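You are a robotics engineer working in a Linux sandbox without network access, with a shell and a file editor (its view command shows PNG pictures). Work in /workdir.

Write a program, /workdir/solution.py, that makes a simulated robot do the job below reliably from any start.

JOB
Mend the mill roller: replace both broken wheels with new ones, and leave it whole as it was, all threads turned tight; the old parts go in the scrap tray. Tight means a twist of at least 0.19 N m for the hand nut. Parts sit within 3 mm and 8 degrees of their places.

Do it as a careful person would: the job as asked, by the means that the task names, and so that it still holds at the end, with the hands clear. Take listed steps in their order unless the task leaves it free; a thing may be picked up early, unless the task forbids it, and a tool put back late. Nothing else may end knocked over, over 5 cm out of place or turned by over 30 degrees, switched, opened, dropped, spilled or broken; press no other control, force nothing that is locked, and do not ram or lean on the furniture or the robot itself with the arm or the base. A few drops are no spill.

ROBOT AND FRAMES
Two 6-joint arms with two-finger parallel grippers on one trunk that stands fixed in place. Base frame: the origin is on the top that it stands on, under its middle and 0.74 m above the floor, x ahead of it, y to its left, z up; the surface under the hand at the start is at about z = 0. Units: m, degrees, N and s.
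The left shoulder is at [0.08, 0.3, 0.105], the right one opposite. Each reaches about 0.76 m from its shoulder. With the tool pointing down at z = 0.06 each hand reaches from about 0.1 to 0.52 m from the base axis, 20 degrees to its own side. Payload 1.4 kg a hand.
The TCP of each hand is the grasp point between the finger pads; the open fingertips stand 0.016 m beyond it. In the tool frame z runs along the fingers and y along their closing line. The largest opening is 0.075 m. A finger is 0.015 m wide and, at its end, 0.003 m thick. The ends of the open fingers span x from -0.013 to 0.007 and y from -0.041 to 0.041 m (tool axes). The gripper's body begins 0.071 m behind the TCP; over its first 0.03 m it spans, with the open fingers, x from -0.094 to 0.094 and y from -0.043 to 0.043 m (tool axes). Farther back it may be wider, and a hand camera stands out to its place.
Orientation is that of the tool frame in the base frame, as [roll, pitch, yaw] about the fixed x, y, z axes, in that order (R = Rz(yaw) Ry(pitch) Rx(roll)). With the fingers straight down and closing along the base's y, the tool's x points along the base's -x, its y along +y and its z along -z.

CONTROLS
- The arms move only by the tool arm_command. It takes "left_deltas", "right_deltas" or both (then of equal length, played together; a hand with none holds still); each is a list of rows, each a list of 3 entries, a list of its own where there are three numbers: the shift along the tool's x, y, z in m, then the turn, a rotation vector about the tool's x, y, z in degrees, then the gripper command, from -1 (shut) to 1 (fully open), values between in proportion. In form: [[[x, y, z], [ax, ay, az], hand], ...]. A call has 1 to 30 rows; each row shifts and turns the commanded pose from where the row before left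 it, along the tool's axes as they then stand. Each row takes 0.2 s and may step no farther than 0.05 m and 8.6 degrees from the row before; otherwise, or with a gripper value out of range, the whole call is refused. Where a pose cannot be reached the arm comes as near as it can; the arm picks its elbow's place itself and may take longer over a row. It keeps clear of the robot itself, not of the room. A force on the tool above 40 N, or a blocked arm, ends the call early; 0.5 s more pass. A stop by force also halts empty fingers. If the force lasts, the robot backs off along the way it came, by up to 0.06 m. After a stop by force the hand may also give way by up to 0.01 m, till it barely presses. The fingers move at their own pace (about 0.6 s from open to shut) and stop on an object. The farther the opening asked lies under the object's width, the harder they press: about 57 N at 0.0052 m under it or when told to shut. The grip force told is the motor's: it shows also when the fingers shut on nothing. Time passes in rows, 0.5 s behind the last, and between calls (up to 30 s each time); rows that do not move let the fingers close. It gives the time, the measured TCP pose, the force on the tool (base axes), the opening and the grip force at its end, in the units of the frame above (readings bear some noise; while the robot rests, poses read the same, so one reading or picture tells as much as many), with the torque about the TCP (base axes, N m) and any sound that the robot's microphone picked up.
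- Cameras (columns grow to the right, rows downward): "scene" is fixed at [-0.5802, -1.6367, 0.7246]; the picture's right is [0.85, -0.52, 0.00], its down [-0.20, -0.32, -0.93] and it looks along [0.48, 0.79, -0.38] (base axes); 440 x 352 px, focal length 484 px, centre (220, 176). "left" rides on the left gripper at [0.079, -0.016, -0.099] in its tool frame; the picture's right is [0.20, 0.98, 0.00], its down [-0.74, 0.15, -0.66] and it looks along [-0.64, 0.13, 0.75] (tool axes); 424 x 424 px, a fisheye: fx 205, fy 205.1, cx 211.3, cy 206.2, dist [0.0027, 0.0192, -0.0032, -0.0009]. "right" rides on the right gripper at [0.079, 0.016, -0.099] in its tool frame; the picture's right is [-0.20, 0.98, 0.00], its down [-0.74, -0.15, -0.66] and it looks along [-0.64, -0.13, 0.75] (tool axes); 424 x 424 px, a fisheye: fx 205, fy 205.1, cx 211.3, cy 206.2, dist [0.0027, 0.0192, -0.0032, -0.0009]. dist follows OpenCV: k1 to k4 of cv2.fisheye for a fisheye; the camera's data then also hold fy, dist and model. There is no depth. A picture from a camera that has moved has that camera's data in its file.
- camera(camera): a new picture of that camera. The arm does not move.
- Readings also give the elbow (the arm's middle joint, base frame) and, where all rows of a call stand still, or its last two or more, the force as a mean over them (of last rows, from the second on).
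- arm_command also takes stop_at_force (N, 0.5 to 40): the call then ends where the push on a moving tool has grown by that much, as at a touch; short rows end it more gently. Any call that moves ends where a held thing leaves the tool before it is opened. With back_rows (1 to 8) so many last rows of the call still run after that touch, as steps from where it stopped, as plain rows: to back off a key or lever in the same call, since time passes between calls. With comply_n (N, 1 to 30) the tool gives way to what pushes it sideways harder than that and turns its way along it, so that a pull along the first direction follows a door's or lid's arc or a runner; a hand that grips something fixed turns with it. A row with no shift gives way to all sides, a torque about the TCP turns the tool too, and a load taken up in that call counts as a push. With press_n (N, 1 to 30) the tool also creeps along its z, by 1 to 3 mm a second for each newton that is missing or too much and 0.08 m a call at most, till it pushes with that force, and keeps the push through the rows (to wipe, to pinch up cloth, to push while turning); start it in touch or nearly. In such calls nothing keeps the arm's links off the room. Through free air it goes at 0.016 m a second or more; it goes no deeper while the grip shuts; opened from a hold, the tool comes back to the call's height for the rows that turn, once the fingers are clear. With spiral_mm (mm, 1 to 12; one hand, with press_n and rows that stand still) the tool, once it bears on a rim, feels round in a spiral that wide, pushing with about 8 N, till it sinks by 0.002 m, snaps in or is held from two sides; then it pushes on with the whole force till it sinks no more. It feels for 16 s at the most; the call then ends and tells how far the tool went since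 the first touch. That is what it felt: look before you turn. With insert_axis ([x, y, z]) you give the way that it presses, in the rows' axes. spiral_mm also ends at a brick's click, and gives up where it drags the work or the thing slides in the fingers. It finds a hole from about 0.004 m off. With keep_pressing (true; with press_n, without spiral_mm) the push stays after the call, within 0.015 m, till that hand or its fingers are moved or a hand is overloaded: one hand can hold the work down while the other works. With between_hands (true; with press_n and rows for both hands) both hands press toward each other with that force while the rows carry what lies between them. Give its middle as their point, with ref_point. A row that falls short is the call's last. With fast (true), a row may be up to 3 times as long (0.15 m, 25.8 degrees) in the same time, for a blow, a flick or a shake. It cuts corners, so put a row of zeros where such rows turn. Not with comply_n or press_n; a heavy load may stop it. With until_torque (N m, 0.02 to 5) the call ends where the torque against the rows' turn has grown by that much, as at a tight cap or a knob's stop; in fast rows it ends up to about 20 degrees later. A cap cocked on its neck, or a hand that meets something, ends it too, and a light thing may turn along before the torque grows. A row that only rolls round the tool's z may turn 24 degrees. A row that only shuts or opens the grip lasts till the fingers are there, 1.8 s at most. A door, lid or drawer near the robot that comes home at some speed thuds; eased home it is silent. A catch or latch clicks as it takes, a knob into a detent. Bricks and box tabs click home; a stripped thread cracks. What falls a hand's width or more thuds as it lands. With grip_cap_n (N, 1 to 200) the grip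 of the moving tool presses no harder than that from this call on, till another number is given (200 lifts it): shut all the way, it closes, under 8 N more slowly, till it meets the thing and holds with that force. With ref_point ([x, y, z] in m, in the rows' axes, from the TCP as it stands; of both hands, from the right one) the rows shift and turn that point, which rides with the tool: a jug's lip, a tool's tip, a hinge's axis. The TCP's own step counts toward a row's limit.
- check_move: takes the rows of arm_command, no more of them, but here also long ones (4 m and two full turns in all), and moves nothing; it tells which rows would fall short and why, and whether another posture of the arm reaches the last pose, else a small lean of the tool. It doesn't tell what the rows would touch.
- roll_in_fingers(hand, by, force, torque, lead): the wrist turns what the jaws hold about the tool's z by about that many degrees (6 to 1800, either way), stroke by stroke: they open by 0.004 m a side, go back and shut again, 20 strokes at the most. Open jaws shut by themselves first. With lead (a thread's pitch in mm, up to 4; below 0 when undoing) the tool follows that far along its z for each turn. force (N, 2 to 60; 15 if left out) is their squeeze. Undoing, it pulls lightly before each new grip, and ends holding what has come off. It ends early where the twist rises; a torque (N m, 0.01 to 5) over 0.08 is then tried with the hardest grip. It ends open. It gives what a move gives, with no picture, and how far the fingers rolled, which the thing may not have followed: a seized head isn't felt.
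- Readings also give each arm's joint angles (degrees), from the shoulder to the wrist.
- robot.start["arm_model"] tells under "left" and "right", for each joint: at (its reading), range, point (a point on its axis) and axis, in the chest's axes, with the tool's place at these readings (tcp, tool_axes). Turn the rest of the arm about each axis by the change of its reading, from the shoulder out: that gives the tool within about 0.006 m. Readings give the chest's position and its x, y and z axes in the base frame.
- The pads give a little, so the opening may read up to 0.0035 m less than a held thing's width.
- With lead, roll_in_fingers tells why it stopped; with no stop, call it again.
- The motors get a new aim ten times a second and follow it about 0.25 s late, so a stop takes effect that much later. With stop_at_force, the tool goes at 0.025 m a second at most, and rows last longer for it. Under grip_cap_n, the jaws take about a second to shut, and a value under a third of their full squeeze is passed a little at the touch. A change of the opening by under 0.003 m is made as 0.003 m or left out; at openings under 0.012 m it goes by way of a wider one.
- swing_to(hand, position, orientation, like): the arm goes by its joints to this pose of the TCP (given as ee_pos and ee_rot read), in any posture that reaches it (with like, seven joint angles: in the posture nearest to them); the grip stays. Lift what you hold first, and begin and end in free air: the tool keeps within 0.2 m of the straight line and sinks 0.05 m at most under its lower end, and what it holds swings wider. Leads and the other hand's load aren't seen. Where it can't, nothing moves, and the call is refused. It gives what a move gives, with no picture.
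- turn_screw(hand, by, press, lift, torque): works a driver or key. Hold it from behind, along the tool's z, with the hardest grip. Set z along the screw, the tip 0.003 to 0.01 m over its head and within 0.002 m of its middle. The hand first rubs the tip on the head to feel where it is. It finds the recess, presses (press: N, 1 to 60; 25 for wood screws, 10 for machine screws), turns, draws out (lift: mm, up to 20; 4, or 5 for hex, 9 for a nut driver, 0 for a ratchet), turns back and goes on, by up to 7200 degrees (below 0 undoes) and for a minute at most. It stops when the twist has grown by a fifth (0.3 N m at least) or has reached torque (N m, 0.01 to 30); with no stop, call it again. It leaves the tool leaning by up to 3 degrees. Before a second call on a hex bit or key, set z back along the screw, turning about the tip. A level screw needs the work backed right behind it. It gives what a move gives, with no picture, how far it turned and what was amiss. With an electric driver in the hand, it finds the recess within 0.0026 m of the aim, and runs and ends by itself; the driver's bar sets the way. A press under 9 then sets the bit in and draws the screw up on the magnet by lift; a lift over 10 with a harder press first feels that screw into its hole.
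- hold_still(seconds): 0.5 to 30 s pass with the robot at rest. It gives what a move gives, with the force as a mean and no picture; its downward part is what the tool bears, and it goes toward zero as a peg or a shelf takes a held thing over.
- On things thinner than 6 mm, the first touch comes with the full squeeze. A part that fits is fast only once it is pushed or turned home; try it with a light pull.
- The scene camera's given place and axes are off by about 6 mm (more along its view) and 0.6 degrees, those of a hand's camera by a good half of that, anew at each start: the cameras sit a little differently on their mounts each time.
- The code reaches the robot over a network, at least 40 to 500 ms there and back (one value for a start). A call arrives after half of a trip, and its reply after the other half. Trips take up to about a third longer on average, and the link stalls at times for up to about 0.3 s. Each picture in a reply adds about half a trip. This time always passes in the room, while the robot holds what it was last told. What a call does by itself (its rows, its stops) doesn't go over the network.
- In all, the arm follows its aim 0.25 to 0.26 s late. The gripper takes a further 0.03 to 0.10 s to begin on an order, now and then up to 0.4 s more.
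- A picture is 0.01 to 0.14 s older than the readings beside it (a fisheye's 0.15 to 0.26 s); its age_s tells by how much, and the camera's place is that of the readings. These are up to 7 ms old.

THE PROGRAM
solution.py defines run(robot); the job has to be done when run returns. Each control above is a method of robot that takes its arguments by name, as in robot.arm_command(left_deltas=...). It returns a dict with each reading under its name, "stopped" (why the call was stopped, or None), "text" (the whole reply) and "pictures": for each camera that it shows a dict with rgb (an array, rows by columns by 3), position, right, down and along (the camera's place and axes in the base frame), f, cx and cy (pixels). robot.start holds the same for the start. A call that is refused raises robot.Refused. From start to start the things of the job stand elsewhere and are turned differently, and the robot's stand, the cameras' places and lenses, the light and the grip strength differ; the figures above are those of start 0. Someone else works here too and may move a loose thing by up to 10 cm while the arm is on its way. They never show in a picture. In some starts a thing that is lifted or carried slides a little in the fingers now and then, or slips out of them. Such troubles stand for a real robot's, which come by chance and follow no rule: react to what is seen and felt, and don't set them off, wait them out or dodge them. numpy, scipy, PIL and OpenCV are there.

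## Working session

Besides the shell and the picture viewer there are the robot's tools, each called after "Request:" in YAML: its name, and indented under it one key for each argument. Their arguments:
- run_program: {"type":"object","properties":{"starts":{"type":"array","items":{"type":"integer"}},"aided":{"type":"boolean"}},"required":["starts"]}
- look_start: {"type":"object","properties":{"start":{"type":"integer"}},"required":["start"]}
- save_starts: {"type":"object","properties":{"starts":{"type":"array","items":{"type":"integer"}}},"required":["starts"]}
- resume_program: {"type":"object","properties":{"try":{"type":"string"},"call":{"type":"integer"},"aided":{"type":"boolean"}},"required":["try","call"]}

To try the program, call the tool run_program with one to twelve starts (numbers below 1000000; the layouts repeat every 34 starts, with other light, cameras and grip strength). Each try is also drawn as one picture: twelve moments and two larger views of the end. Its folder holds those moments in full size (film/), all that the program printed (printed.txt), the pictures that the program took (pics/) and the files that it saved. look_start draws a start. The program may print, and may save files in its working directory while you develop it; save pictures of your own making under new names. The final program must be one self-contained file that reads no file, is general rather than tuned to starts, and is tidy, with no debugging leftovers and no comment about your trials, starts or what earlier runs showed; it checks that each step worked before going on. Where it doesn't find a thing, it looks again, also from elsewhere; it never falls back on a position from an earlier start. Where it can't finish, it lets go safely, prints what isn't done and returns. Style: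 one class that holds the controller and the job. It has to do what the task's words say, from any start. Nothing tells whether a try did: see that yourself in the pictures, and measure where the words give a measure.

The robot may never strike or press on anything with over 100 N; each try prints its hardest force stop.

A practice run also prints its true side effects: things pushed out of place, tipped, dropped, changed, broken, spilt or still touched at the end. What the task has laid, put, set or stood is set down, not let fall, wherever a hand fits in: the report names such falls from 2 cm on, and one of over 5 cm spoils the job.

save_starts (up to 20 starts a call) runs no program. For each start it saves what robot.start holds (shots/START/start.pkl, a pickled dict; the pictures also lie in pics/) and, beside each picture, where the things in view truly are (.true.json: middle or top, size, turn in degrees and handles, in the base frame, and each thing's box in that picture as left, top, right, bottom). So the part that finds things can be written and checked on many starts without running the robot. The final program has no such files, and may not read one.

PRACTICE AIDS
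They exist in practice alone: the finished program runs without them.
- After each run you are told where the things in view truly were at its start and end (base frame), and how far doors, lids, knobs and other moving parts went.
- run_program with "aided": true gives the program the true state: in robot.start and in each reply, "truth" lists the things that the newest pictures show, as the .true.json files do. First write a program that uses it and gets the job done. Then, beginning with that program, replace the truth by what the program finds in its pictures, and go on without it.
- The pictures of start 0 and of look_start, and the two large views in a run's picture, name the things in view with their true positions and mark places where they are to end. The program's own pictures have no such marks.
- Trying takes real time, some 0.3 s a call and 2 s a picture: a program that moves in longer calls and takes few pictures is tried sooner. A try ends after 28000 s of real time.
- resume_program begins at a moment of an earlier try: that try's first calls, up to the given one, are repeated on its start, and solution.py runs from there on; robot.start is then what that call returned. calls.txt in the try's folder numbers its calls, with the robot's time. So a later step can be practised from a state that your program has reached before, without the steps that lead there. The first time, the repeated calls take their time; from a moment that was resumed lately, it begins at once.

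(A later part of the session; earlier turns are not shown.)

Request:
run_program:
  starts: [703,704,705,706,708,709,710,711,712,713]

```text
start 703: the program ran to its end; ended at 1050 s after 590 calls; force stops 0; side effects: none; picture: runs/055_start703/film.png
truly, at the start (base frame, m): crusher wheel middle [0.225, -0.2, 0.034], turned -90.0 degrees; spacer middle [0.225, -0.2, 0.048], turned -90.0 degrees; crusher wheel middle [0.225, -0.2, 0.061], turned -90.0 degrees; spacer middle [0.225, -0.2, 0.075], turned -90.0 degrees; crusher wheel middle [0.134, 0.075, 0.009], turned -143.0 degrees; spacer middle [0.225, -0.2, 0.101], turned -90.0 degrees; crusher wheel middle [0.292, -0.055, 0.009], turned 37.0 degrees; spacer middle [0.225, -0.2, 0.128], turned -90.0 degrees; drive gear middle [0.225, -0.2, 0.141], turned -90.0 degrees; hand nut middle [0.223, -0.2, 0.163], turned -89.0 degrees; broken wheel middle [0.225, -0.2, 0.088], turned -90.0 degrees; broken wheel middle [0.225, -0.2, 0.115], turned -90.0 degrees; leaflet middle [0.45, -0.42, 0.133], turned -109.0 degrees; apple mill hopper middle [0.5, 0.24, 0.072], turned -82.0 degrees; scrap tray middle [0.19, -0.5, 0.015], turned -90.0 degrees
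truly, at the end (base frame, m): crusher wheel middle [0.225, -0.2, 0.034], turned -90.0 degrees; spacer middle [0.225, -0.2, 0.048], turned -90.0 degrees; crusher wheel middle [0.225, -0.2, 0.061], turned -90.0 degrees; spacer middle [0.225, -0.2, 0.075], turned -90.0 degrees; crusher wheel middle [0.225, -0.2, 0.088], turned 180.0 degrees; spacer middle [0.225, -0.2, 0.101], turned -92.0 degrees; crusher wheel middle [0.225, -0.2, 0.115], turned -1.0 degrees; spacer middle [0.225, -0.2, 0.128], turned -90.0 degrees; drive gear middle [0.225, -0.2, 0.141], turned -89.0 degrees; hand nut middle [0.225, -0.202, 0.163], turned -4.0 degrees; broken wheel middle [0.195, -0.536, 0.013], turned 151.0 degrees; leaflet middle [0.45, -0.42, 0.133], turned -109.0 degrees; scrap tray middle [0.19, -0.5, 0.015], turned -90.0 degrees
Trying again: the new wheel is not where it was
The roller is mended.

start 704: the program ran to its end; ended at 1009 s after 595 calls; force stops 0; side effects: none; picture: runs/055_start704/film.png
truly, at the start (base frame, m): crusher wheel middle [0.225, -0.15, 0.034], turned -90.0 degrees; crusher wheel middle [0.225, -0.15, 0.061], turned -90.0 degrees; crusher wheel middle [0.075, -0.166, 0.009], turned -52.0 degrees; spacer middle [0.225, -0.15, 0.101], turned -90.0 degrees; crusher wheel middle [0.242, 0.063, 0.009], turned -17.0 degrees; spacer middle [0.225, -0.15, 0.128], turned -90.0 degrees; drive gear middle [0.225, -0.15, 0.141], turned -90.0 degrees; hand nut middle [0.223, -0.15, 0.163], turned -90.0 degrees; broken wheel middle [0.225, -0.15, 0.088], turned -90.0 degrees; broken wheel middle [0.225, -0.15, 0.115], turned -90.0 degrees; scrap top [0.19, -0.45, 0.004], turned -90.0 degrees; leaflet middle [0.421, -0.439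, 0.133], turned -100.0 degrees; apple mill hopper middle [0.5, 0.29, 0.072], turned -82.0 degrees; scrap tray middle [0.19, -0.45, 0.015], turned -90.0 degrees
truly, at the end (base frame, m): crusher wheel middle [0.225, -0.15, 0.034], turned -90.0 degrees; crusher wheel middle [0.225, -0.15, 0.061], turned -90.0 degrees; crusher wheel middle [0.225, -0.15, 0.088], turned 180.0 degrees; crusher wheel middle [0.225, -0.15, 0.115], turned -1.0 degrees; spacer middle [0.225, -0.15, 0.128], turned -90.0 degrees; drive gear middle [0.225, -0.15, 0.141], turned -89.0 degrees; hand nut middle [0.223, -0.151, 0.163], turned -67.0 degrees; broken wheel middle [0.19, -0.485, 0.013], turned 128.0 degrees; broken wheel middle [0.196, -0.413, 0.013], turned 158.0 degrees; scrap tray middle [0.19, -0.45, 0.015], turned -90.0 degrees; leaflet middle [0.421, -0.439, 0.133], turned -100.0 degrees; apple mill hopper middle [0.5, 0.29, 0.072], turned -82.0 degrees
The roller is mended.

start 705: the program ran to its end; ended at 527 s after 293 calls; force stops 0; side effects: none; picture: runs/055_start705/film.png
truly, at the start (base frame, m): crusher wheel middle [0.225, -0.2, 0.034], turned -90.0 degrees; crusher wheel middle [0.225, -0.2, 0.061], turned -90.0 degrees; crusher wheel middle [0.186, -0.027, 0.009], turned -81.0 degrees; crusher wheel middle [0.266, 0.192, 0.009], turned -172.0 degrees; drive gear middle [0.225, -0.2, 0.141], turned -90.0 degrees; hand nut middle [0.223, -0.2, 0.163], turned -90.0 degrees; broken wheel middle [0.225, -0.2, 0.088], turned -90.0 degrees; broken wheel middle [0.225, -0.2, 0.115], turned -90.0 degrees; scrap top [0.19, -0.5, 0.004], turned -90.0 degrees; apple mill hopper middle [0.5, 0.24, 0.072], turned -82.0 degrees; leaflet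 middle [0.409, -0.495, 0.133], turned -93.0 degrees; scrap tray middle [0.19, -0.5, 0.015], turned -90.0 degrees
truly, at the end (base frame, m): crusher wheel middle [0.225, -0.2, 0.035], turned -90.0 degrees; crusher wheel middle [0.225, -0.2, 0.061], turned -90.0 degrees; spacer middle [0.225, -0.2, 0.075], turned -90.0 degrees; crusher wheel middle [0.186, -0.027, 0.009], turned -81.0 degrees; spacer middle [0.351, -0.134, 0.005], turned -121.0 degrees; crusher wheel middle [0.266, 0.192, 0.009], turned -172.0 degrees; spacer middle [0.116, 0.036, 0.005], turned -25.0 degrees; hand nut middle [0.298, -0.059, 0.014], turned -167.0 degrees; broken wheel middle [0.193, -0.465, 0.013], turned 160.0 degrees; broken wheel middle [0.193, -0.536, 0.013], turned 151.0 degrees; scrap top [0.19, -0.5, 0.004], turned -90.0 degrees; apple mill hopper middle [0.5, 0.24, 0.072], turned -82.0 degrees
~~~~~~~^^^^^^^^^^^^^^^^^^^^^^^^^^
  File "solution.py", line 167, in true_tool
    return compose(foot_error(hand, error), arm_chain(hand, q + joint_errors(hand, q, error))[3])
                                                                ~~~~~~~~~~~~^^^^^^^^^^^^^^^^
  File "solution.py", line 157, in joint_errors
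    shoulder, elbow, wrist, (tcp, axes) = arm_chain(hand, q)
                                          ~~~~~~~~~^^^^^^^^^
  File "solution.py", line 118, in arm_chain
    frame = about_z(side * q[0])
                           ~^^^
TypeError: 'NoneType' object is not subscriptable

start 706: the program ran to its end; ended at 1010 s after 573 calls; force stops 0; side effects: none; picture: runs/055_start706/film.png
truly, at the start (base frame, m): crusher wheel middle [0.225, -0.2, 0.034], turned -90.0 degrees; crusher wheel middle [0.225, -0.2, 0.061], turned -90.0 degrees; crusher wheel middle [0.152, 0.166, 0.009], turned 4.0 degrees; crusher wheel middle [0.111, -0.145, 0.009], turned 100.0 degrees; drive gear middle [0.225, -0.2, 0.141], turned -90.0 degrees; hand nut middle [0.223, -0.2, 0.163], turned -90.0 degrees; broken wheel middle [0.225, -0.2, 0.088], turned -90.0 degrees; broken wheel middle [0.225, -0.2, 0.115], turned -90.0 degrees; leaflet middle [0.49, -0.318, 0.133], turned -92.0 degrees; apple mill hopper middle [0.5, 0.24, 0.072], turned -82.0 degrees; scrap tray middle [0.19, -0.5, 0.015], turned -90.0 degrees
truly, at the end (base frame, m): crusher wheel middle [0.225, -0.2, 0.034], turned -90.0 degrees; crusher wheel middle [0.225, -0.2, 0.061], turned -90.0 degrees; crusher wheel middle [0.225, -0.2, 0.088], turned 0.0 degrees; crusher wheel middle [0.225, -0.2, 0.115], turned 0.0 degrees; drive gear middle [0.225, -0.2, 0.141], turned -89.0 degrees; hand nut middle [0.224, -0.202, 0.163], turned -28.0 degrees; broken wheel middle [0.197, -0.465, 0.013], turned 157.0 degrees; broken wheel middle [0.198, -0.535, 0.013], turned 162.0 degrees; scrap top [0.19, -0.5, 0.004], turned -90.0 degrees; leaflet middle [0.49, -0.318, 0.133], turned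 -92.0 degrees; scrap tray middle [0.19, -0.5, 0.015], turned -90.0 degrees; apple mill hopper middle [0.5, 0.24, 0.072], turned -82.0 degrees
The roller is mended.

start 708: the program ran to its end; ended at 1797 s after 939 calls; force stops 1, the hardest at 49 N; side effects: none; picture: runs/055_start708/film.png
truly, at the start (base frame, m): crusher wheel middle [0.225, -0.2, 0.034], turned -90.0 degrees; crusher wheel middle [0.225, -0.2, 0.061], turned -90.0 degrees; crusher wheel middle [0.176, 0.016, 0.009], turned -91.0 degrees; crusher wheel middle [0.276, 0.044, 0.009], turned 100.0 degrees; drive gear middle [0.225, -0.2, 0.141], turned -90.0 degrees; hand nut middle [0.223, -0.2, 0.163], turned -90.0 degrees; broken wheel middle [0.225, -0.2, 0.088], turned -90.0 degrees; broken wheel middle [0.225, -0.2, 0.115], turned -90.0 degrees; scrap top [0.19, -0.5, 0.004], turned -90.0 degrees; leaflet middle [0.429, -0.362, 0.133], turned -81.0 degrees; apple mill hopper middle [0.5, 0.24, 0.072], turned -82.0 degrees; scrap tray middle [0.19, -0.5, 0.015], turned -90.0 degrees
truly, at the end (base frame, m): crusher wheel middle [0.225, -0.2, 0.034], turned -90.0 degrees; crusher wheel middle [0.225, -0.2, 0.061], turned -90.0 degrees; crusher wheel middle [0.225, -0.2, 0.115], turned 180.0 degrees; crusher wheel middle [0.225, -0.2, 0.088], turned 177.0 degrees; drive gear middle [0.225, -0.2, 0.141], turned -90.0 degrees; hand nut middle [0.224, -0.201, 0.163], turned -46.0 degrees; leaflet middle [0.429, -0.362, 0.133], turned -81.0 degrees; scrap tray middle [0.19, -0.5, 0.015], turned -90.0 degrees; apple mill hopper middle [0.5, 0.24, 0.072], turned -82.0 degrees
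Trying again: stopped in row 3 (right hand): the force on the tool passed its limit at 49 N (the readings are from after the stop); the commanded pose is now the measured one
Trying again: the spacer is not where it was
The roller is mended.

start 709: the program ran to its end; ended at 1191 s after 574 calls; force stops 0; side effects: none; picture: runs/055_start709/film.png
truly, at the start (base frame, m): crusher wheel middle [0.225, -0.2, 0.034], turned -90.0 degrees; crusher wheel middle [0.225, -0.2, 0.061], turned -90.0 degrees; crusher wheel middle [0.146, 0.021, 0.009], turned -130.0 degrees; crusher wheel middle [0.407, -0.015, 0.009], turned -122.0 degrees; drive gear middle [0.225, -0.2, 0.141], turned -90.0 degrees; hand nut middle [0.223, -0.2, 0.163], turned -90.0 degrees; broken wheel middle [0.225, -0.2, 0.088], turned -90.0 degrees; broken wheel middle [0.225, -0.2, 0.115], turned -90.0 degrees; scrap top [0.19, -0.5, 0.004], turned -90.0 degrees; leaflet middle [0.419, -0.384, 0.133], turned -105.0 degrees; apple mill hopper middle [0.5, 0.24, 0.072], turned -82.0 degrees; scrap tray middle [0.19, -0.5, 0.015], turned -90.0 degrees
truly, at the end (base frame, m): crusher wheel middle [0.225, -0.2, 0.034], turned -90.0 degrees; crusher wheel middle [0.225, -0.2, 0.061], turned -90.0 degrees; crusher wheel middle [0.225, -0.2, 0.088], turned 180.0 degrees; crusher wheel middle [0.225, -0.2, 0.115], turned -91.0 degrees; drive gear middle [0.225, -0.2, 0.141], turned -89.0 degrees; hand nut middle [0.223, -0.2, 0.163], turned -79.0 degrees; broken wheel middle [0.196, -0.538, 0.013], turned 146.0 degrees; broken wheel middle [0.194, -0.465, 0.013], turned 145.0 degrees; scrap top [0.19, -0.5, 0.004], turned -90.0 degrees; leaflet middle [0.419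, -0.384, 0.133], turned -105.0 degrees; scrap tray middle [0.19, -0.5, 0.015], turned -90.0 degrees; apple mill hopper middle [0.5, 0.24, 0.072], turned -82.0 degrees
The roller is mended.

start 710: the program ran to its end; ended at 397 s after 213 calls; force stops 0; side effects: am knob on the floor; picture: runs/055_start710/film.png
truly, at the start (base frame, m): crusher wheel middle [0.225, -0.15, 0.034], turned -90.0 degrees; crusher wheel middle [0.225, -0.15, 0.061], turned -90.0 degrees; crusher wheel middle [0.369, -0.048, 0.009], turned 70.0 degrees; crusher wheel middle [0.11, 0.112, 0.009], turned 4.0 degrees; drive gear middle [0.225, -0.15, 0.141], turned -90.0 degrees; hand nut middle [0.223, -0.15, 0.163], turned -90.0 degrees; broken wheel middle [0.225, -0.15, 0.088], turned -90.0 degrees; broken wheel middle [0.225, -0.15, 0.115], turned -90.0 degrees; scrap top [0.19, -0.45, 0.004], turned -90.0 degrees; apple mill hopper middle [0.5, 0.29, 0.072], turned -82.0 degrees; leaflet middle [0.428, -0.529, 0.133], turned -83.0 degrees; scrap tray middle [0.19, -0.45, 0.015], turned -90.0 degrees
truly, at the end (base frame, m): crusher wheel middle [0.225, -0.15, 0.034], turned -90.0 degrees; crusher wheel middle [0.225, -0.15, 0.061], turned -90.0 degrees; crusher wheel middle [0.369, -0.048, 0.009], turned 70.0 degrees; crusher wheel middle [0.11, 0.112, 0.009], turned 4.0 degrees; drive gear middle [0.225, -0.15, 0.141], turned -90.0 degrees; broken wheel middle [0.225, -0.15, 0.088], turned -90.0 degrees; broken wheel middle [0.225, -0.15, 0.115], turned -90.0 degrees; apple mill hopper middle [0.5, 0.29, 0.072], turned -82.0 degrees; scrap tray middle [0.19, -0.45, 0.015], turned -90.0 degrees
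Trying again: the hand nut slipped out of the fingers
Giving up: a hand nut was not found
Not done: take off the hand nut, take off the gear, take off the spacer, take off the broken wheel, take off the spacer, take off the broken wheel, put on the new wheel, put on the spacer, put on the new wheel, put on the spacer, put on the gear, put on the hand nut.

start 711: the program ran to its end; ended at 1129 s after 615 calls; force stops 0; side effects: none; picture: runs/055_start711/film.png
truly, at the start (base frame, m): crusher wheel middle [0.225, -0.2, 0.034], turned -90.0 degrees; crusher wheel middle [0.225, -0.2, 0.061], turned -90.0 degrees; crusher wheel middle [0.23, -0.049, 0.009], turned 36.0 degrees; crusher wheel middle [0.425, -0.025, 0.009], turned 129.0 degrees; broken wheel middle [0.225, -0.2, 0.088], turned -90.0 degrees; broken wheel middle [0.225, -0.2, 0.115], turned -90.0 degrees; apple mill hopper middle [0.5, 0.24, 0.072], turned -82.0 degrees; leaflet middle [0.426, -0.543, 0.133], turned -95.0 degrees; scrap tray middle [0.19, -0.5, 0.015], turned -90.0 degrees
truly, at the end (base frame, m): crusher wheel middle [0.225, -0.2, 0.034], turned -89.0 degrees; crusher wheel middle [0.225, -0.2, 0.061], turned -89.0 degrees; crusher wheel middle [0.225, -0.2, 0.115], turned 0.0 degrees; crusher wheel middle [0.225, -0.2, 0.088], turned 90.0 degrees; drive gear middle [0.225, -0.2, 0.141], turned -89.0 degrees; hand nut middle [0.224, -0.199, 0.163], turned -137.0 degrees; scrap tray middle [0.19, -0.5, 0.015], turned -90.0 degrees; apple mill hopper middle [0.5, 0.24, 0.072], turned -82.0 degrees; leaflet middle [0.426, -0.543, 0.133], turned -95.0 degrees
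Trying again: the gear slipped out of the fingers
Trying again: the broken wheel slipped out of the fingers
Trying again: the new wheel is not where it was
The roller is mended.

start 712: the program ran to its end; ended at 1050 s after 571 calls; force stops 0; side effects: none; picture: runs/055_start712/film.png
truly, at the start (base frame, m): crusher wheel middle [0.225, -0.2, 0.034], turned -90.0 degrees; crusher wheel middle [0.225, -0.2, 0.061], turned -90.0 degrees; crusher wheel middle [0.147, 0.189, 0.009], turned -65.0 degrees; crusher wheel middle [0.02, -0.107, 0.009], turned 125.0 degrees; drive gear middle [0.225, -0.2, 0.141], turned -90.0 degrees; hand nut middle [0.223, -0.2, 0.163], turned -90.0 degrees; broken wheel middle [0.225, -0.2, 0.088], turned -90.0 degrees; broken wheel middle [0.225, -0.2, 0.115], turned -90.0 degrees; leaflet middle [0.478, -0.354, 0.133], turned -103.0 degrees; apple mill hopper middle [0.5, 0.24, 0.072], turned -82.0 degrees; scrap tray middle [0.19, -0.5, 0.015], turned -90.0 degrees
truly, at the end (base frame, m): crusher wheel middle [0.225, -0.2, 0.034], turned -90.0 degrees; crusher wheel middle [0.225, -0.2, 0.061], turned -90.0 degrees; crusher wheel middle [0.225, -0.2, 0.088], turned 180.0 degrees; crusher wheel middle [0.225, -0.2, 0.115], turned 0.0 degrees; drive gear middle [0.225, -0.2, 0.141], turned -89.0 degrees; hand nut middle [0.224, -0.202, 0.163], turned -27.0 degrees; leaflet middle [0.478, -0.354, 0.133], turned -103.0 degrees; scrap tray middle [0.19, -0.5, 0.015], turned -90.0 degrees; apple mill hopper middle [0.5, 0.24, 0.072], turned -82.0 degrees
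Trying again: the new wheel is not where it was
The roller is mended.

start 713: the program ran to its end; ended at 1000 s after 571 calls; force stops 0; side effects: none; picture: runs/055_start713/film.png
truly, at the start (base frame, m): crusher wheel middle [0.225, -0.2, 0.034], turned -90.0 degrees; spacer middle [0.225, -0.2, 0.048], turned -90.0 degrees; crusher wheel middle [0.225, -0.2, 0.061], turned -90.0 degrees; spacer middle [0.225, -0.2, 0.075], turned -90.0 degrees; crusher wheel middle [0.306, -0.077, 0.009], turned 44.0 degrees; spacer middle [0.225, -0.2, 0.101], turned -90.0 degrees; crusher wheel middle [0.166, 0.012, 0.009], turned 48.0 degrees; spacer middle [0.225, -0.2, 0.128], turned -90.0 degrees; drive gear middle [0.225, -0.2, 0.141], turned -90.0 degrees; hand nut middle [0.223, -0.2, 0.163], turned -90.0 degrees; broken wheel middle [0.225, -0.2, 0.088], turned -90.0 degrees; broken wheel middle [0.225, -0.2, 0.115], turned -90.0 degrees; scrap top [0.19, -0.5, 0.004], turned -90.0 degrees; leaflet middle [0.446, -0.448, 0.133], turned -89.0 degrees; apple mill hopper middle [0.5, 0.24, 0.072], turned -82.0 degrees; scrap tray middle [0.19, -0.5, 0.015], turned -90.0 degrees
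truly, at the end (base frame, m): crusher wheel middle [0.225, -0.2, 0.034], turned -90.0 degrees; spacer middle [0.225, -0.2, 0.048], turned -90.0 degrees; crusher wheel middle [0.225, -0.2, 0.061], turned -90.0 degrees; spacer middle [0.225, -0.2, 0.075], turned -90.0 degrees; crusher wheel middle [0.225, -0.2, 0.115], turned 90.0 degrees; spacer middle [0.225, -0.2, 0.101], turned -90.0 degrees; crusher wheel middle [0.225, -0.2, 0.088], turned -1.0 degrees; spacer middle [0.225, -0.2, 0.128], turned -91.0 degrees; drive gear middle [0.225, -0.2, 0.141], turned -89.0 degrees; hand nut middle [0.224, -0.202, 0.163], turned -29.0 degrees; broken wheel middle [0.192, -0.465, 0.013], turned 159.0 degrees; broken wheel middle [0.192, -0.536, 0.013], turned 164.0 degrees; leaflet middle [0.446, -0.448, 0.133], turned -89.0 degrees; scrap tray middle [0.19, -0.5, 0.015], turned -90.0 degrees; apple mill hopper middle [0.5, 0.24, 0.072], turned -82.0 degrees
The roller is mended.
```

```bash
cd /workdir; wc -l src/*.py; cat src/a_geometry.py; cat src/cd_calibration.py
```

```text
  202 src/a_geometry.py
  212 src/b_edges.py
  186 src/c_models.py
  174 src/cc_colours.py
   67 src/cd_calibration.py
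  154 src/d_space.py
  250 src/e_motion.py
  174 src/f_seeing.py
  457 src/g_job.py
 1876 total
"""Mend the mill roller: take it apart, scrap the two broken wheels, build it up with new ones.

The arms' readings are some millimetres and degrees off, so each arm is calibrated against what
its hand camera sees, and every grasp and insertion is aimed by fitting part outlines to pictures.
Lengths are in metres and angles in degrees; a pose is a pair (position, rotation matrix).
"""
import heapq
import math
from functools import partial
from types import SimpleNamespace

import cv2
import numpy as np
from scipy import ndimage
from scipy.spatial.transform import Rotation

MM = 1e-3
UP = np.array([0.0, 0.0, 1.0])
STILL = (np.zeros(3), np.zeros(3))

# The robot.
HANDS = ("left", "right")
INWARD = {"left": -1, "right": 1}
FOOT = {"left": np.array([0.06, 0.3, 0.0]), "right": np.array([0.06, -0.3, 0.0])}
SHOULDER = np.array([0.02, 0.0, 0.105])
UPPER_ARM = np.array([0.0, 0.0, 0.264])
FOREARM = np.array([0.245, 0.0, 0.06])
WRIST = np.array([0.0, 0.0, -0.074])
HAND = np.array([-0.044, 0.0, -0.1663])
HAND_WEIGHT = np.array([-0.044, 0.0, -0.075])
JOINT_YIELD = np.array([1.5, 2.9, 5.0, 20.0])
POINT_DOWN = np.diag([-1.0, 1.0, -1.0])
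JOINT_MIN = np.array([-148.0, -88.0, 2.0, -88.0, 2.0, -118.0])
JOINT_MAX = np.array([173.0, 118.0, 175.0, 88.0, 178.0, 118.0])
FULL_GAP = 0.075
TIP = 0.016
FINGER = MM * np.array([[-56.3, 3.0, -40.0], [-6.4, 0.1, 16.0], [6.3, 0.5, 16.0],
                        [6.1, 3.2, 16.0], [6.2, 7.9, -11.0], [6.0, 24.9, -51.4]])
# An arm's errors: six joint zeros, the foot's shift (mm) and tilt, the camera's shift (mm) and turn,
# and how much more than JOINT_YIELD the four loaded joints give.
ERROR_SPREAD = np.r_[0.3, 1.5, 1.5, 2.5, 2.0, 3.0, 1, 1, 3, 1.0, 1.5, 4, 3, 5, [0.25] * 3, [0.25] * 4]


# ---------------------------------------------------------------- poses and arm kinematics

def turn(vector):
    return Rotation.from_rotvec(vector, degrees=True).as_matrix()


def turn_vector(rotation):
    return Rotation.from_matrix(rotation).as_rotvec(degrees=True)


def about_x(angle):
    c, s = math.cos(math.radians(angle)), math.sin(math.radians(angle))
    return np.array([[1, 0, 0], [0, c, -s], [0, s, c]])


def about_y(angle):
    c, s = math.cos(math.radians(angle)), math.sin(math.radians(angle))
    return np.array([[c, 0, s], [0, 1, 0], [-s, 0, c]])


def about_z(angle):
    c, s = math.cos(math.radians(angle)), math.sin(math.radians(angle))
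    return np.array([[c, -s, 0], [s, c, 0], [0, 0, 1]])


def wrap(angle, period=360.0):
    return (angle + period / 2) % period - period / 2


def bearing(vector):
    return math.degrees(math.atan2(vector[1], vector[0]))


def compose(a, b):
    return a[0] + a[1] @ b[0], a[1] @ b[1]


def invert(a):
    return -a[1].T @ a[0], a[1].T


def shifted(pose, shift):
    return pose[0] + shift, pose[1]


def nudged(pose, x):
    """The pose moved by x[:3] (mm) and turned by x[3:], both along its own axes."""
    return compose(pose, (MM * x[:3], turn(x[3:])))


def level_pose(point, yaw=0.0, height=0.0):
    return np.array([point[0], point[1], height]), about_z(yaw)


def yaw_of(pose):
    return bearing(pose[1][:, 0])


def levelled(pose, height=None):
    return level_pose(pose[0], yaw_of(pose), pose[0][2] if height is None else height)


def heading_of(tool):
    return bearing(tool[1][:, 1]) - 90


def attitude(heading, lean):
    """Fingers down, leaning toward the heading; they close level and across it."""
    return about_z(heading) @ about_y(-lean) @ POINT_DOWN


def arm_chain(hand, q):
    """Shoulder, elbow, wrist and the tool's pose for six joint angles."""
    side = INWARD[hand]
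    frame = about_z(side * q[0])
    shoulder = FOOT[hand] + frame @ SHOULDER
    elbow = shoulder + frame @ about_y(q[1]) @ UPPER_ARM
    wrist = elbow + frame @ about_y(q[1] + q[2] - 90) @ FOREARM
    frame = frame @ about_y(q[1] + q[2] + q[3] - 180)
    palm = frame @ about_x(-side * (q[4] - 90)) @ about_z(-side * q[5])
    return shoulder, elbow, wrist, (wrist + frame @ WRIST + palm @ HAND, palm @ POINT_DOWN)


def joint_angles(hand, pose):
    """The elbow-up joint angles for a tool pose, or None beyond the arm's length."""
    side = INWARD[hand]
    palm = pose[1] @ POINT_DOWN
    centre = pose[0] - palm @ HAND - FOOT[hand]
    swing = bearing(centre)
    pitch, sway, roll = Rotation.from_matrix(about_z(-swing) @ palm).as_euler("YXZ", degrees=True)
    x, _, z = about_z(-swing) @ centre - about_y(pitch) @ WRIST - SHOULDER
    upper, fore = UPPER_ARM[2], np.linalg.norm(FOREARM)
    cosine = (x * x + z * z - upper ** 2 - fore ** 2) / (2 * upper * fore)
    if abs(cosine) > 1:
        return None
    bend = math.acos(cosine)
    lift = math.degrees(math.atan2(x, z) - math.atan2(fore * math.sin(bend), upper + fore * cosine))
    elbow = math.degrees(bend + math.atan2(FOREARM[2], FOREARM[0]))
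    return np.array([side * swing, lift, elbow, pitch + 180 - lift - elbow, 90 - side * sway, -side * roll])


def joint_margin(q):
    """Degrees left to the nearest joint limit."""
    return -math.inf if q is None else min((q - JOINT_MIN).min(), (JOINT_MAX - q).min())


def foot_error(hand, error):
    tilt = about_x(error[9]) @ about_y(error[10])
    return FOOT[hand] - tilt @ FOOT[hand] + MM * error[6:9], tilt


def joint_errors(hand, q, error):
    """True minus read joint angles: the zeros are off, and the joints yield to the arm's weight."""
    shoulder, elbow, wrist, (tcp, axes) = arm_chain(hand, q)
    outward, sideways, _ = about_z(INWARD[hand] * q[0]).T
    palm = tcp + axes @ HAND_WEIGHT
    loads = np.array([(palm + 0.6 * wrist + elbow - 2.6 * shoulder) @ outward,
                      (palm + 0.6 * wrist - 1.6 * elbow) @ outward,
                      (palm - wrist) @ outward, (palm - wrist) @ sideways * INWARD[hand]])
    return error[:6] + np.r_[0, JOINT_YIELD * (1 + error[17:21]) * loads, 0]


def true_tool(hand, q, error):
    return compose(foot_error(hand, error), arm_chain(hand, q + joint_errors(hand, q, error))[3])


def motor_angles(hand, pose, error):
    """The joint readings at which the tool truly has this pose, or None."""
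    q = joint_angles(hand, compose(invert(foot_error(hand, error)), pose))
    return None if q is None else q - joint_errors(hand, q - joint_errors(hand, q, error), error)


def azimuth(hand, point):
    return bearing(point - FOOT[hand])


def sweep(hand, start, goal, stride):
    """The poses after start on the way to goal; azimuth, reach and attitude change evenly."""
    first, last = azimuth(hand, start[0]), azimuth(hand, goal[0])
    a, b = swung(start, FOOT[hand], -first), swung(goal, FOOT[hand], -last)
    spin = turn_vector(a[1].T @ b[1])
    arc = math.radians(last - first) * (max(a[0][0], b[0][0]) - FOOT[hand][0])
    length = math.hypot(np.linalg.norm(b[0] - a[0]), arc)
    angle = np.linalg.norm(a[1] @ spin + (last - first) * UP)
    count = max(1, math.ceil(max(length / stride, angle / 7.5)))
    return [swung((a[0] + share * (b[0] - a[0]), a[1] @ turn(share * spin)), FOOT[hand], first + share * (last - first))
            for share in np.arange(1, count + 1) / count]


def apart(a, b):
    """Distance and angle between two poses."""
    return np.linalg.norm(a[0] - b[0]), np.linalg.norm(turn_vector(a[1].T @ b[1]))


def swung(pose, centre, angle):
    """The pose turned about the vertical through centre."""
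    return centre + about_z(angle) @ (pose[0] - centre), about_z(angle) @ pose[1]




# ---------------------------------------------------------------- calibration

def seated_nuts(view, error):
    """Yields the poses of knobs that are seen at the height of the roller's hand nut."""
    camera, usable = true_camera(view, error), open_mask(view, error)
    blue = usable & is_blue(tints(view, wood_colour([view], error)))
    for contour in cv2.findContours(blue.astype(np.uint8), cv2.RETR_EXTERNAL, cv2.CHAIN_APPROX_NONE)[0]:
        rim = on_level(view, camera, contour[:, 0], NUT_SEAT + 0.022)
        middle, radius = cv2.minEnclosingCircle((rim[:, :2] / MM).astype(np.float32))
        if 16 < radius < 45 and len(rim) > 40:
            for height in (0, -0.02, 0.02):
                start = on_level(view, camera, pixels(view, camera, np.r_[MM * np.array(middle), NUT_SEAT + 0.022]),
                                 NUT_SEAT + 0.022 + height)
                pose = search_pose(view, camera, nut_outline, level_pose(start, 0, NUT_SEAT + height),
                                   MM * grid(around(9, 1.5), around(9, 1.5), around(7, 7)), around(36, 6), usable)
                fit = fit_pose(view, camera, nut_outline, pose, [5, 5, 10, 2, 2, 5], usable)
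                if fit.share > 0.6 and fit.good > 25:
                    yield fit.pose
                    break


def mount_error(views):
    """How the camera truly sits, from the open fingers, which stand alike in all the views."""
    view = SimpleNamespace(**{**vars(views[0]), "rgb": np.median([view.rgb for view in views], axis=0)})
    shifts = MM * grid(around(9, 1), around(9, 1), around(18, 3))
    seen = search_pose(view, view.mount, finger_outline, level_pose((0, 0)), shifts, [0], lens_mask(view))
    sight = (view, lambda x: true_mount(view, x), finger_outline, lens_mask(view))
    error = 0 * ERROR_SPREAD
    error[11:14] = -seen[0] / MM
    return fit_edges([sight], error, ERROR_SPREAD, (3, 2, 2), 0 * error).x, sight


def calibration(views):
    """The arm's errors and the poses of the roller and its nut, or None if the views don't bear them out."""
    error, finger_sight = mount_error(views)
    nut = next(seated_nuts(views[0], error), None)
    if nut is None:
        return None
    masks = [open_mask(view, error) for view in views]
    shifts = MM * grid(around(24, 4), around(24, 4), around(12, 12))
    stand = search_pose(views[0], true_camera(views[0], error), stand_outline, level_pose(nut[0]), shifts,
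                        around(88, 4), masks[0], blur=2)

    def stand_at(x):
        return nudged(levelled(stand, 0.0), np.r_[x[21:24], 0, 0, x[24]])

    def nut_at(x):
        return compose(stand_at(x), (MM * x[25:28] + NUT_SEAT * UP, about_z(x[28])))

    def sights(place, outline, count):
        return [(view, lambda x, view=view: compose(invert(place(x)), true_camera(view, x)), outline, mask)
                for view, mask in zip(views[:count], masks)]

    x = np.r_[error, 0, 0, stand[0][2] / MM, np.zeros(5)]
    offset = compose(invert(nut_at(x)), nut)
    x[25:] = *(offset[0] / MM), yaw_of(offset)
    prior = np.r_[np.zeros(28), x[28]]
    spread = np.r_[ERROR_SPREAD, 50, 50, 0.1, 10, 0.1, 0.1, 0.1, 10]
    for count, reaches in ((1, (6, 5, 3)), (4, (8, 6, 4)), (len(views), (8, 5, 3, 2))):
        fit = fit_edges([finger_sight, *sights(stand_at, stand_outline, count), *sights(nut_at, nut_outline, count)],
                        x, spread, reaches, prior)
        x = fit.x
    if min(fit.shares.get(tag, 0) for tag in ("plate", "flange", "nut")) < 0.6:
        return None
    return x[:21], levelled(stand_at(x), 0.0), levelled(nut_at(x), NUT_SEAT)
```

```bash
cd /workdir; cat src/e_motion.py
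```

```text
# ---------------------------------------------------------------- the controller and the job

LIFT = 0.06
SURVEYS = ((0.16, 0), (0.24, 15), (0.13, -15), (0.2, 0))
HOVER = STUD_TOP + 0.012
ENTRY = SHAFT_TOP + 0.004
REGRASP = 30
GRIP_FORCE = 40
NUT_FORCE = 30
PIVOT_FORCE = 6
ROLL_OVER = np.array([-0.035, 0, -0.02])
NUT_OPENING = 0.062
STROKES = 150
KNOCKS = 4
TIGHT = 0.45


class RollerRepair:
    """Does the job with one arm (self.hand), which it drives in true poses.

    A step that went wrong but can be tried again raises InterruptedError, one that can't RuntimeError.
    """

    def __init__(self, robot):
        self.robot = robot
        self.readings = robot.start
        self.arms = {}
        for self.hand in HANDS:
            mount = compose(invert(self.reading()), camera_pose(robot.start["pictures"][self.hand]))
            self.arms[self.hand] = SimpleNamespace(gap=FULL_GAP, mount=mount, error=0 * ERROR_SPREAD)
        self.roller = self.tray = self.hopper = self.chart = self.wood = self.held = None
        self.parts = [new_part(kind, seat) for kind, seat in PILE]
        self.parts += [new_part(NEW_WHEEL, seat) for kind, seat in reversed(PILE) if kind is OLD_WHEEL]
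        self.barred, self.mirages, self.knocks = [], [], 0

    # ------------------------------------------------------------ motion

    @property
    def arm(self):
        return self.arms[self.hand]

    def read(self, name):
        return np.array(self.readings[f"{self.hand}_{name}"])

    def reading(self):
        return self.read("ee_pos"), Rotation.from_euler("xyz", self.read("ee_rot"), degrees=True).as_matrix()

    def tool(self):
        """The tool's true pose, as far as the calibration knows it."""
        return true_tool(self.hand, joint_angles(self.hand, self.reading()), self.arm.error)

    def motor_pose(self, pose):
        """What the readings show when the tool truly has this pose."""
        q = motor_angles(self.hand, pose, self.arm.error)
        if q is None:
            raise InterruptedError("a pose is out of reach")
        return arm_chain(self.hand, q)[3]

    def rows(self, steps):
        grip = float(np.clip(2 * self.arm.gap / FULL_GAP - 1, -1, 1))
        return [[list(map(float, shift)), list(map(float, spin)), grip] for shift, spin in steps]

    def send(self, steps, **options):
        """Plays (shift, turn) steps with the present opening; tells why they were stopped, if so."""
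        rows = self.rows(steps)
        for first in range(0, len(rows), 30):
            self.readings = self.robot.arm_command(**{f"{self.hand}_deltas": rows[first:first + 30]}, **options)
            stopped = self.readings["stopped"]
            if self.held and ("left the tool" in (stopped or "") or self.read("finger_gap") < 0.024):
                self.lose(self.held, "slipped out of the fingers")
            if stopped:
                return stopped
        return None

    def lose(self, part, how):
        """Notes that a part is not where it was thought to be, so that it will be looked for."""
        place = compose(self.tool(), part.hold)[0] if part is self.held else part.pose[0]
        if not part.exact:
            self.mirages.append(place)
        self.held, part.pose, part.last_place = None, None, place * [1, 1, 0]
        part.kind = part.upright if part.kind.tilt else part.kind
        raise InterruptedError(f"the {part.kind.name} {how}")

    def path(self, poses, stride):
        """The poses, at most a stride apart, from the tool's present one through these."""
        corners = [self.tool(), *poses]
        return corners[:1] + [pose for ends in zip(corners, poses) for pose in sweep(self.hand, *ends, stride)]

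    def steps(self, poses, stride=0.03):
        path = [self.reading()] + [self.motor_pose(pose) for pose in self.path(poses, stride)[1:]]
        moves = [compose(invert(before), after) for before, after in zip(path, path[1:])]
        return [(shift, turn_vector(spin)) for shift, spin in moves]

    def move(self, *poses, stride=0.03, rest=0):
        """Moves through the poses, then stands still for rest rows; backs out if something holds the arm."""
        path = self.path(poses, stride)
        stopped = self.send(self.steps(poses, stride) + [STILL] * rest)
        out_of_reach = any("out of reach" in key for key in self.readings)
        if stopped or apart(self.tool(), poses[-1])[0] > (0.008 if out_of_reach else 0.025):
            self.barred.append(poses[-1])
            self.knocks += bool(stopped)
            if stopped or not out_of_reach:
                passed = path[:max(1, np.argmin([apart(self.tool(), pose)[0] for pose in path]))]
                self.send(self.steps(passed[:-7:-1], stride))
            if stopped and self.knocks >= KNOCKS:
                raise RuntimeError("the arm keeps meeting something")
            raise InterruptedError(stopped or "the arm does not get to a pose")

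    def rise(self, pose, height, **options):
        """Goes straight up from a pose; on the last stretch the hand leans outward if its joints need that."""
        upright = [shifted(pose, (height - HOVER + ENTRY) * UP)] if height > HOVER - ENTRY else []
        self.move(*upright, self.eased(shifted(pose, height * UP)), **options)

    def settle(self, pose, tolerance=0.5 * MM, tries=3):
        """Takes out what friction and sag leave between the tool and the pose, unless something is in the way."""
        for _ in range(tries):
            distance, angle = apart(self.tool(), pose)
            if distance < tolerance and angle < tolerance / MM or np.linalg.norm(self.read("force")) > 16:
                break
            self.move(pose, rest=1)

    def press(self, force, rows=8, poses=(), **options):
        """Creeps straight down until the tool bears on something with this force, also on its way through poses."""
        way = compose(invert(self.reading()), self.motor_pose(shifted(self.tool(), -0.02 * UP)))[0]
        axis = (way / np.linalg.norm(way)).tolist()
        self.send(self.steps(poses) + [STILL] * rows, press_n=force, insert_axis=axis, **options)

    def fingers(self, gap, force=200):
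        self.arm.gap = min(gap, FULL_GAP)
        self.send([STILL] * 2, grip_cap_n=force)
        return float(self.read("finger_gap"))

    def eased(self, pose):
        """The pose, leaning outward by as little more as the arm's joints allow."""
        outward = about_z(azimuth(self.hand, pose[0]))
        poses = [(pose[0], outward @ about_y(-lean) @ outward.T @ pose[1]) for lean in range(0, 50, 2)]
        return max(poses, key=lambda leaning: min(4, joint_margin(motor_angles(self.hand, leaning, self.arm.error))))

    def perch(self, direction, radius, height, roll=0, lean=15):
        """A pose in the air, given round the arm's foot."""
        return self.eased((FOOT[self.hand] + about_z(direction) @ [radius, 0, height],
                           about_z(direction) @ about_y(-lean) @ about_z(roll) @ POINT_DOWN))

    # ------------------------------------------------------------ keeping clear

    def flat_blocks(self):
        return POLE + [block(self.roller, 0.003, PLATE[2], PLATE[:2]),
                       *(block(level_pose(FOOT[hand]), 0.012, 0.005, (0.036, 0.1)) for hand in HANDS)]

    def blocks(self, spare=()):
        """The known obstacles, without the parts or the roller that are to be touched."""
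        def counts(thing):
            return not any(thing is other for other in spare)

        blocks = self.flat_blocks()
        blocks += [block(level_pose(FOOT[hand]), *(0.052, 0.145) if hand == self.hand else (0.08, 1.0))
                   for hand in HANDS]
        if counts(self.roller):
            blocks += [block(self.roller, *size) for size in BARE_ROLLER]
        if self.tray is not None:
            blocks += tray_walls(self.tray)
        if self.hopper is not None:
            blocks += [block(self.hopper, 0.01, HOPPER[1], [HOPPER[0] - 0.015] * 2)]
        return blocks + [block(part.pose, part.kind.radius, part.pose[0][2] + part.kind.height) for part in self.parts
                         if part.pose is not None and part is not self.held and counts(part)
                         and (counts(self.roller) or not self.is_mounted(part))]

    def is_mounted(self, part):
        return (part is not self.held and part.pose is not None
                and np.linalg.norm((part.pose[0] - self.roller[0])[:2]) < 0.008)

    def is_seated(self, part):
        return self.is_mounted(part) and part.pose[0][2] < part.seat + 0.004

    def risk(self, pose, blocks, gap=None, berth=0.025):
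        """Grows as the arm comes near its joint limits, itself, known obstacles or big unknown things."""
        q = motor_angles(self.hand, pose, self.arm.error)
        margin = joint_margin(q)
        if margin < 1:
            return math.inf
        shoulder, elbow, wrist, _ = arm_chain(self.hand, q)
        gap = self.read("finger_gap") if gap is None else gap
        finger = FINGER_SPHERES + [0, gap / 2, 0, 0]
        spheres = [[*self.arm.mount[0], CAMERA_RADIUS], *BODY_SPHERES, *finger, *finger * [1, -1, 1, 1]]
        if self.held:
            points = ring(self.held.kind.radius - 0.004, 8)[0] + 0.004 * UP
            spheres += [[*self.held.hold[0] + self.held.hold[1] @ point, 0.004] for point in points]
        spheres = np.array(spheres)
        links = np.concatenate([np.linspace(shoulder, elbow, 5)[3:], np.linspace(elbow, wrist, 4)[1:]])
        points = np.concatenate([pose[0] + spheres[:, :3] @ pose[1].T, links])
        radii = np.r_[spheres[:, 3], [LINK_RADIUS] * len(links)]
        over_table = (points[:, 2] - radii)[:1 + len(BODY_SPHERES)].min()
        known = min((block_distances(points, blocks) - radii).min(), over_table)
        unknown = (chart_value(self.chart, self.chart.open, points) - radii
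                   - np.interp(points[:, 2] - radii / 2, *OVERHANG)).min()
        own = own_clearance(self.hand, q, gap)
        barred = any(distance < 0.02 and angle < 12 for distance, angle in map(partial(apart, pose), self.barred))
        return (max(0, 8 - margin) ** 2 / 16 + (max(0, berth - known) / 0.01) ** 2 + max(0, 5 - known / MM) ** 2
                + max(0, 1 - unknown / 0.02) ** 2 + 2 * max(0, 2.5 - own / 0.01) ** 2
                + 50 * barred + 1000 * (known < 0 or own < 0.003))

    def paced(self, poses, blocks):
        """The way through these poses, in short steps where there is little room: a fast arm strays from it."""
        path = self.path(poses, 0.03)
        strides = [0.01 if self.risk(pose, blocks) > 2 else 0.03 for pose in path]
        return [pose for k in range(1, len(path))
                for pose in sweep(self.hand, path[k - 1], path[k], min(strides[k - 1:k + 2]))]

    def travel(self, goal, rest=2):
        """Goes to the goal by the quickest of the safe ways over a few poses above both ends."""
        nodes, blocks = [self.tool(), goal], self.blocks()
        for pose in nodes[:2]:
            direction, radius = azimuth(self.hand, pose[0]), np.linalg.norm((pose[0] - FOOT[self.hand])[:2])
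            nodes += [shifted(pose, rise * UP) for rise in (0.05, 0.215 - pose[0][2]) if rise > 0.02]
            nodes += [self.perch(direction, reach, height)
                      for reach in (0.17, 0.3, min(radius, 0.42)) for height in (0.13, 0.235)]
        nodes = nodes[:2] + [pose for pose in nodes[2:] if self.risk(pose, blocks) < 1000]

        def least(a, b):
            distance, angle = apart(nodes[a], nodes[b])
            return max(distance / 0.03, angle / 7.5)

        queue, done = [(0.0, 0.0, True, [0])], set()
        while queue:
            _, cost, checked, path = heapq.heappop(queue)
            if path[-1] in done:
                continue
            if not checked:
                poses = sweep(self.hand, nodes[path[-2]], nodes[path[-1]], 0.02)
                cost += sum(0.67 + 2 * self.risk(pose, blocks, berth=0.04) for pose in poses) + 0.5
                if cost < math.inf:
                    heapq.heappush(queue, (cost + least(path[-1], 1), cost, True, path))
            elif path[-1] == 1:
                return self.move(*self.paced([nodes[index] for index in path[1:]], blocks), rest=rest)
            else:
                done.add(path[-1])
                for index in set(range(len(nodes))) - done:
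                    bound = cost + least(path[-1], index) + least(index, 1)
                    heapq.heappush(queue, (bound, cost, False, path + [index]))
        raise InterruptedError("no way leads to a pose")

    def strain(self, pose, blocks, gap, lift):
        """How bad a place to work at this is, with the way up from it."""
        roll = wrap(heading_of(pose) - azimuth(self.hand, pose[0]))
        if abs(roll) > 115:
            return math.inf
        risks = [self.risk(shifted(pose, rise * UP), blocks, gap) for rise in (0, lift / 2, lift)]
        return (roll / 40) ** 2 + risks[0] + max(risks[1:])
```

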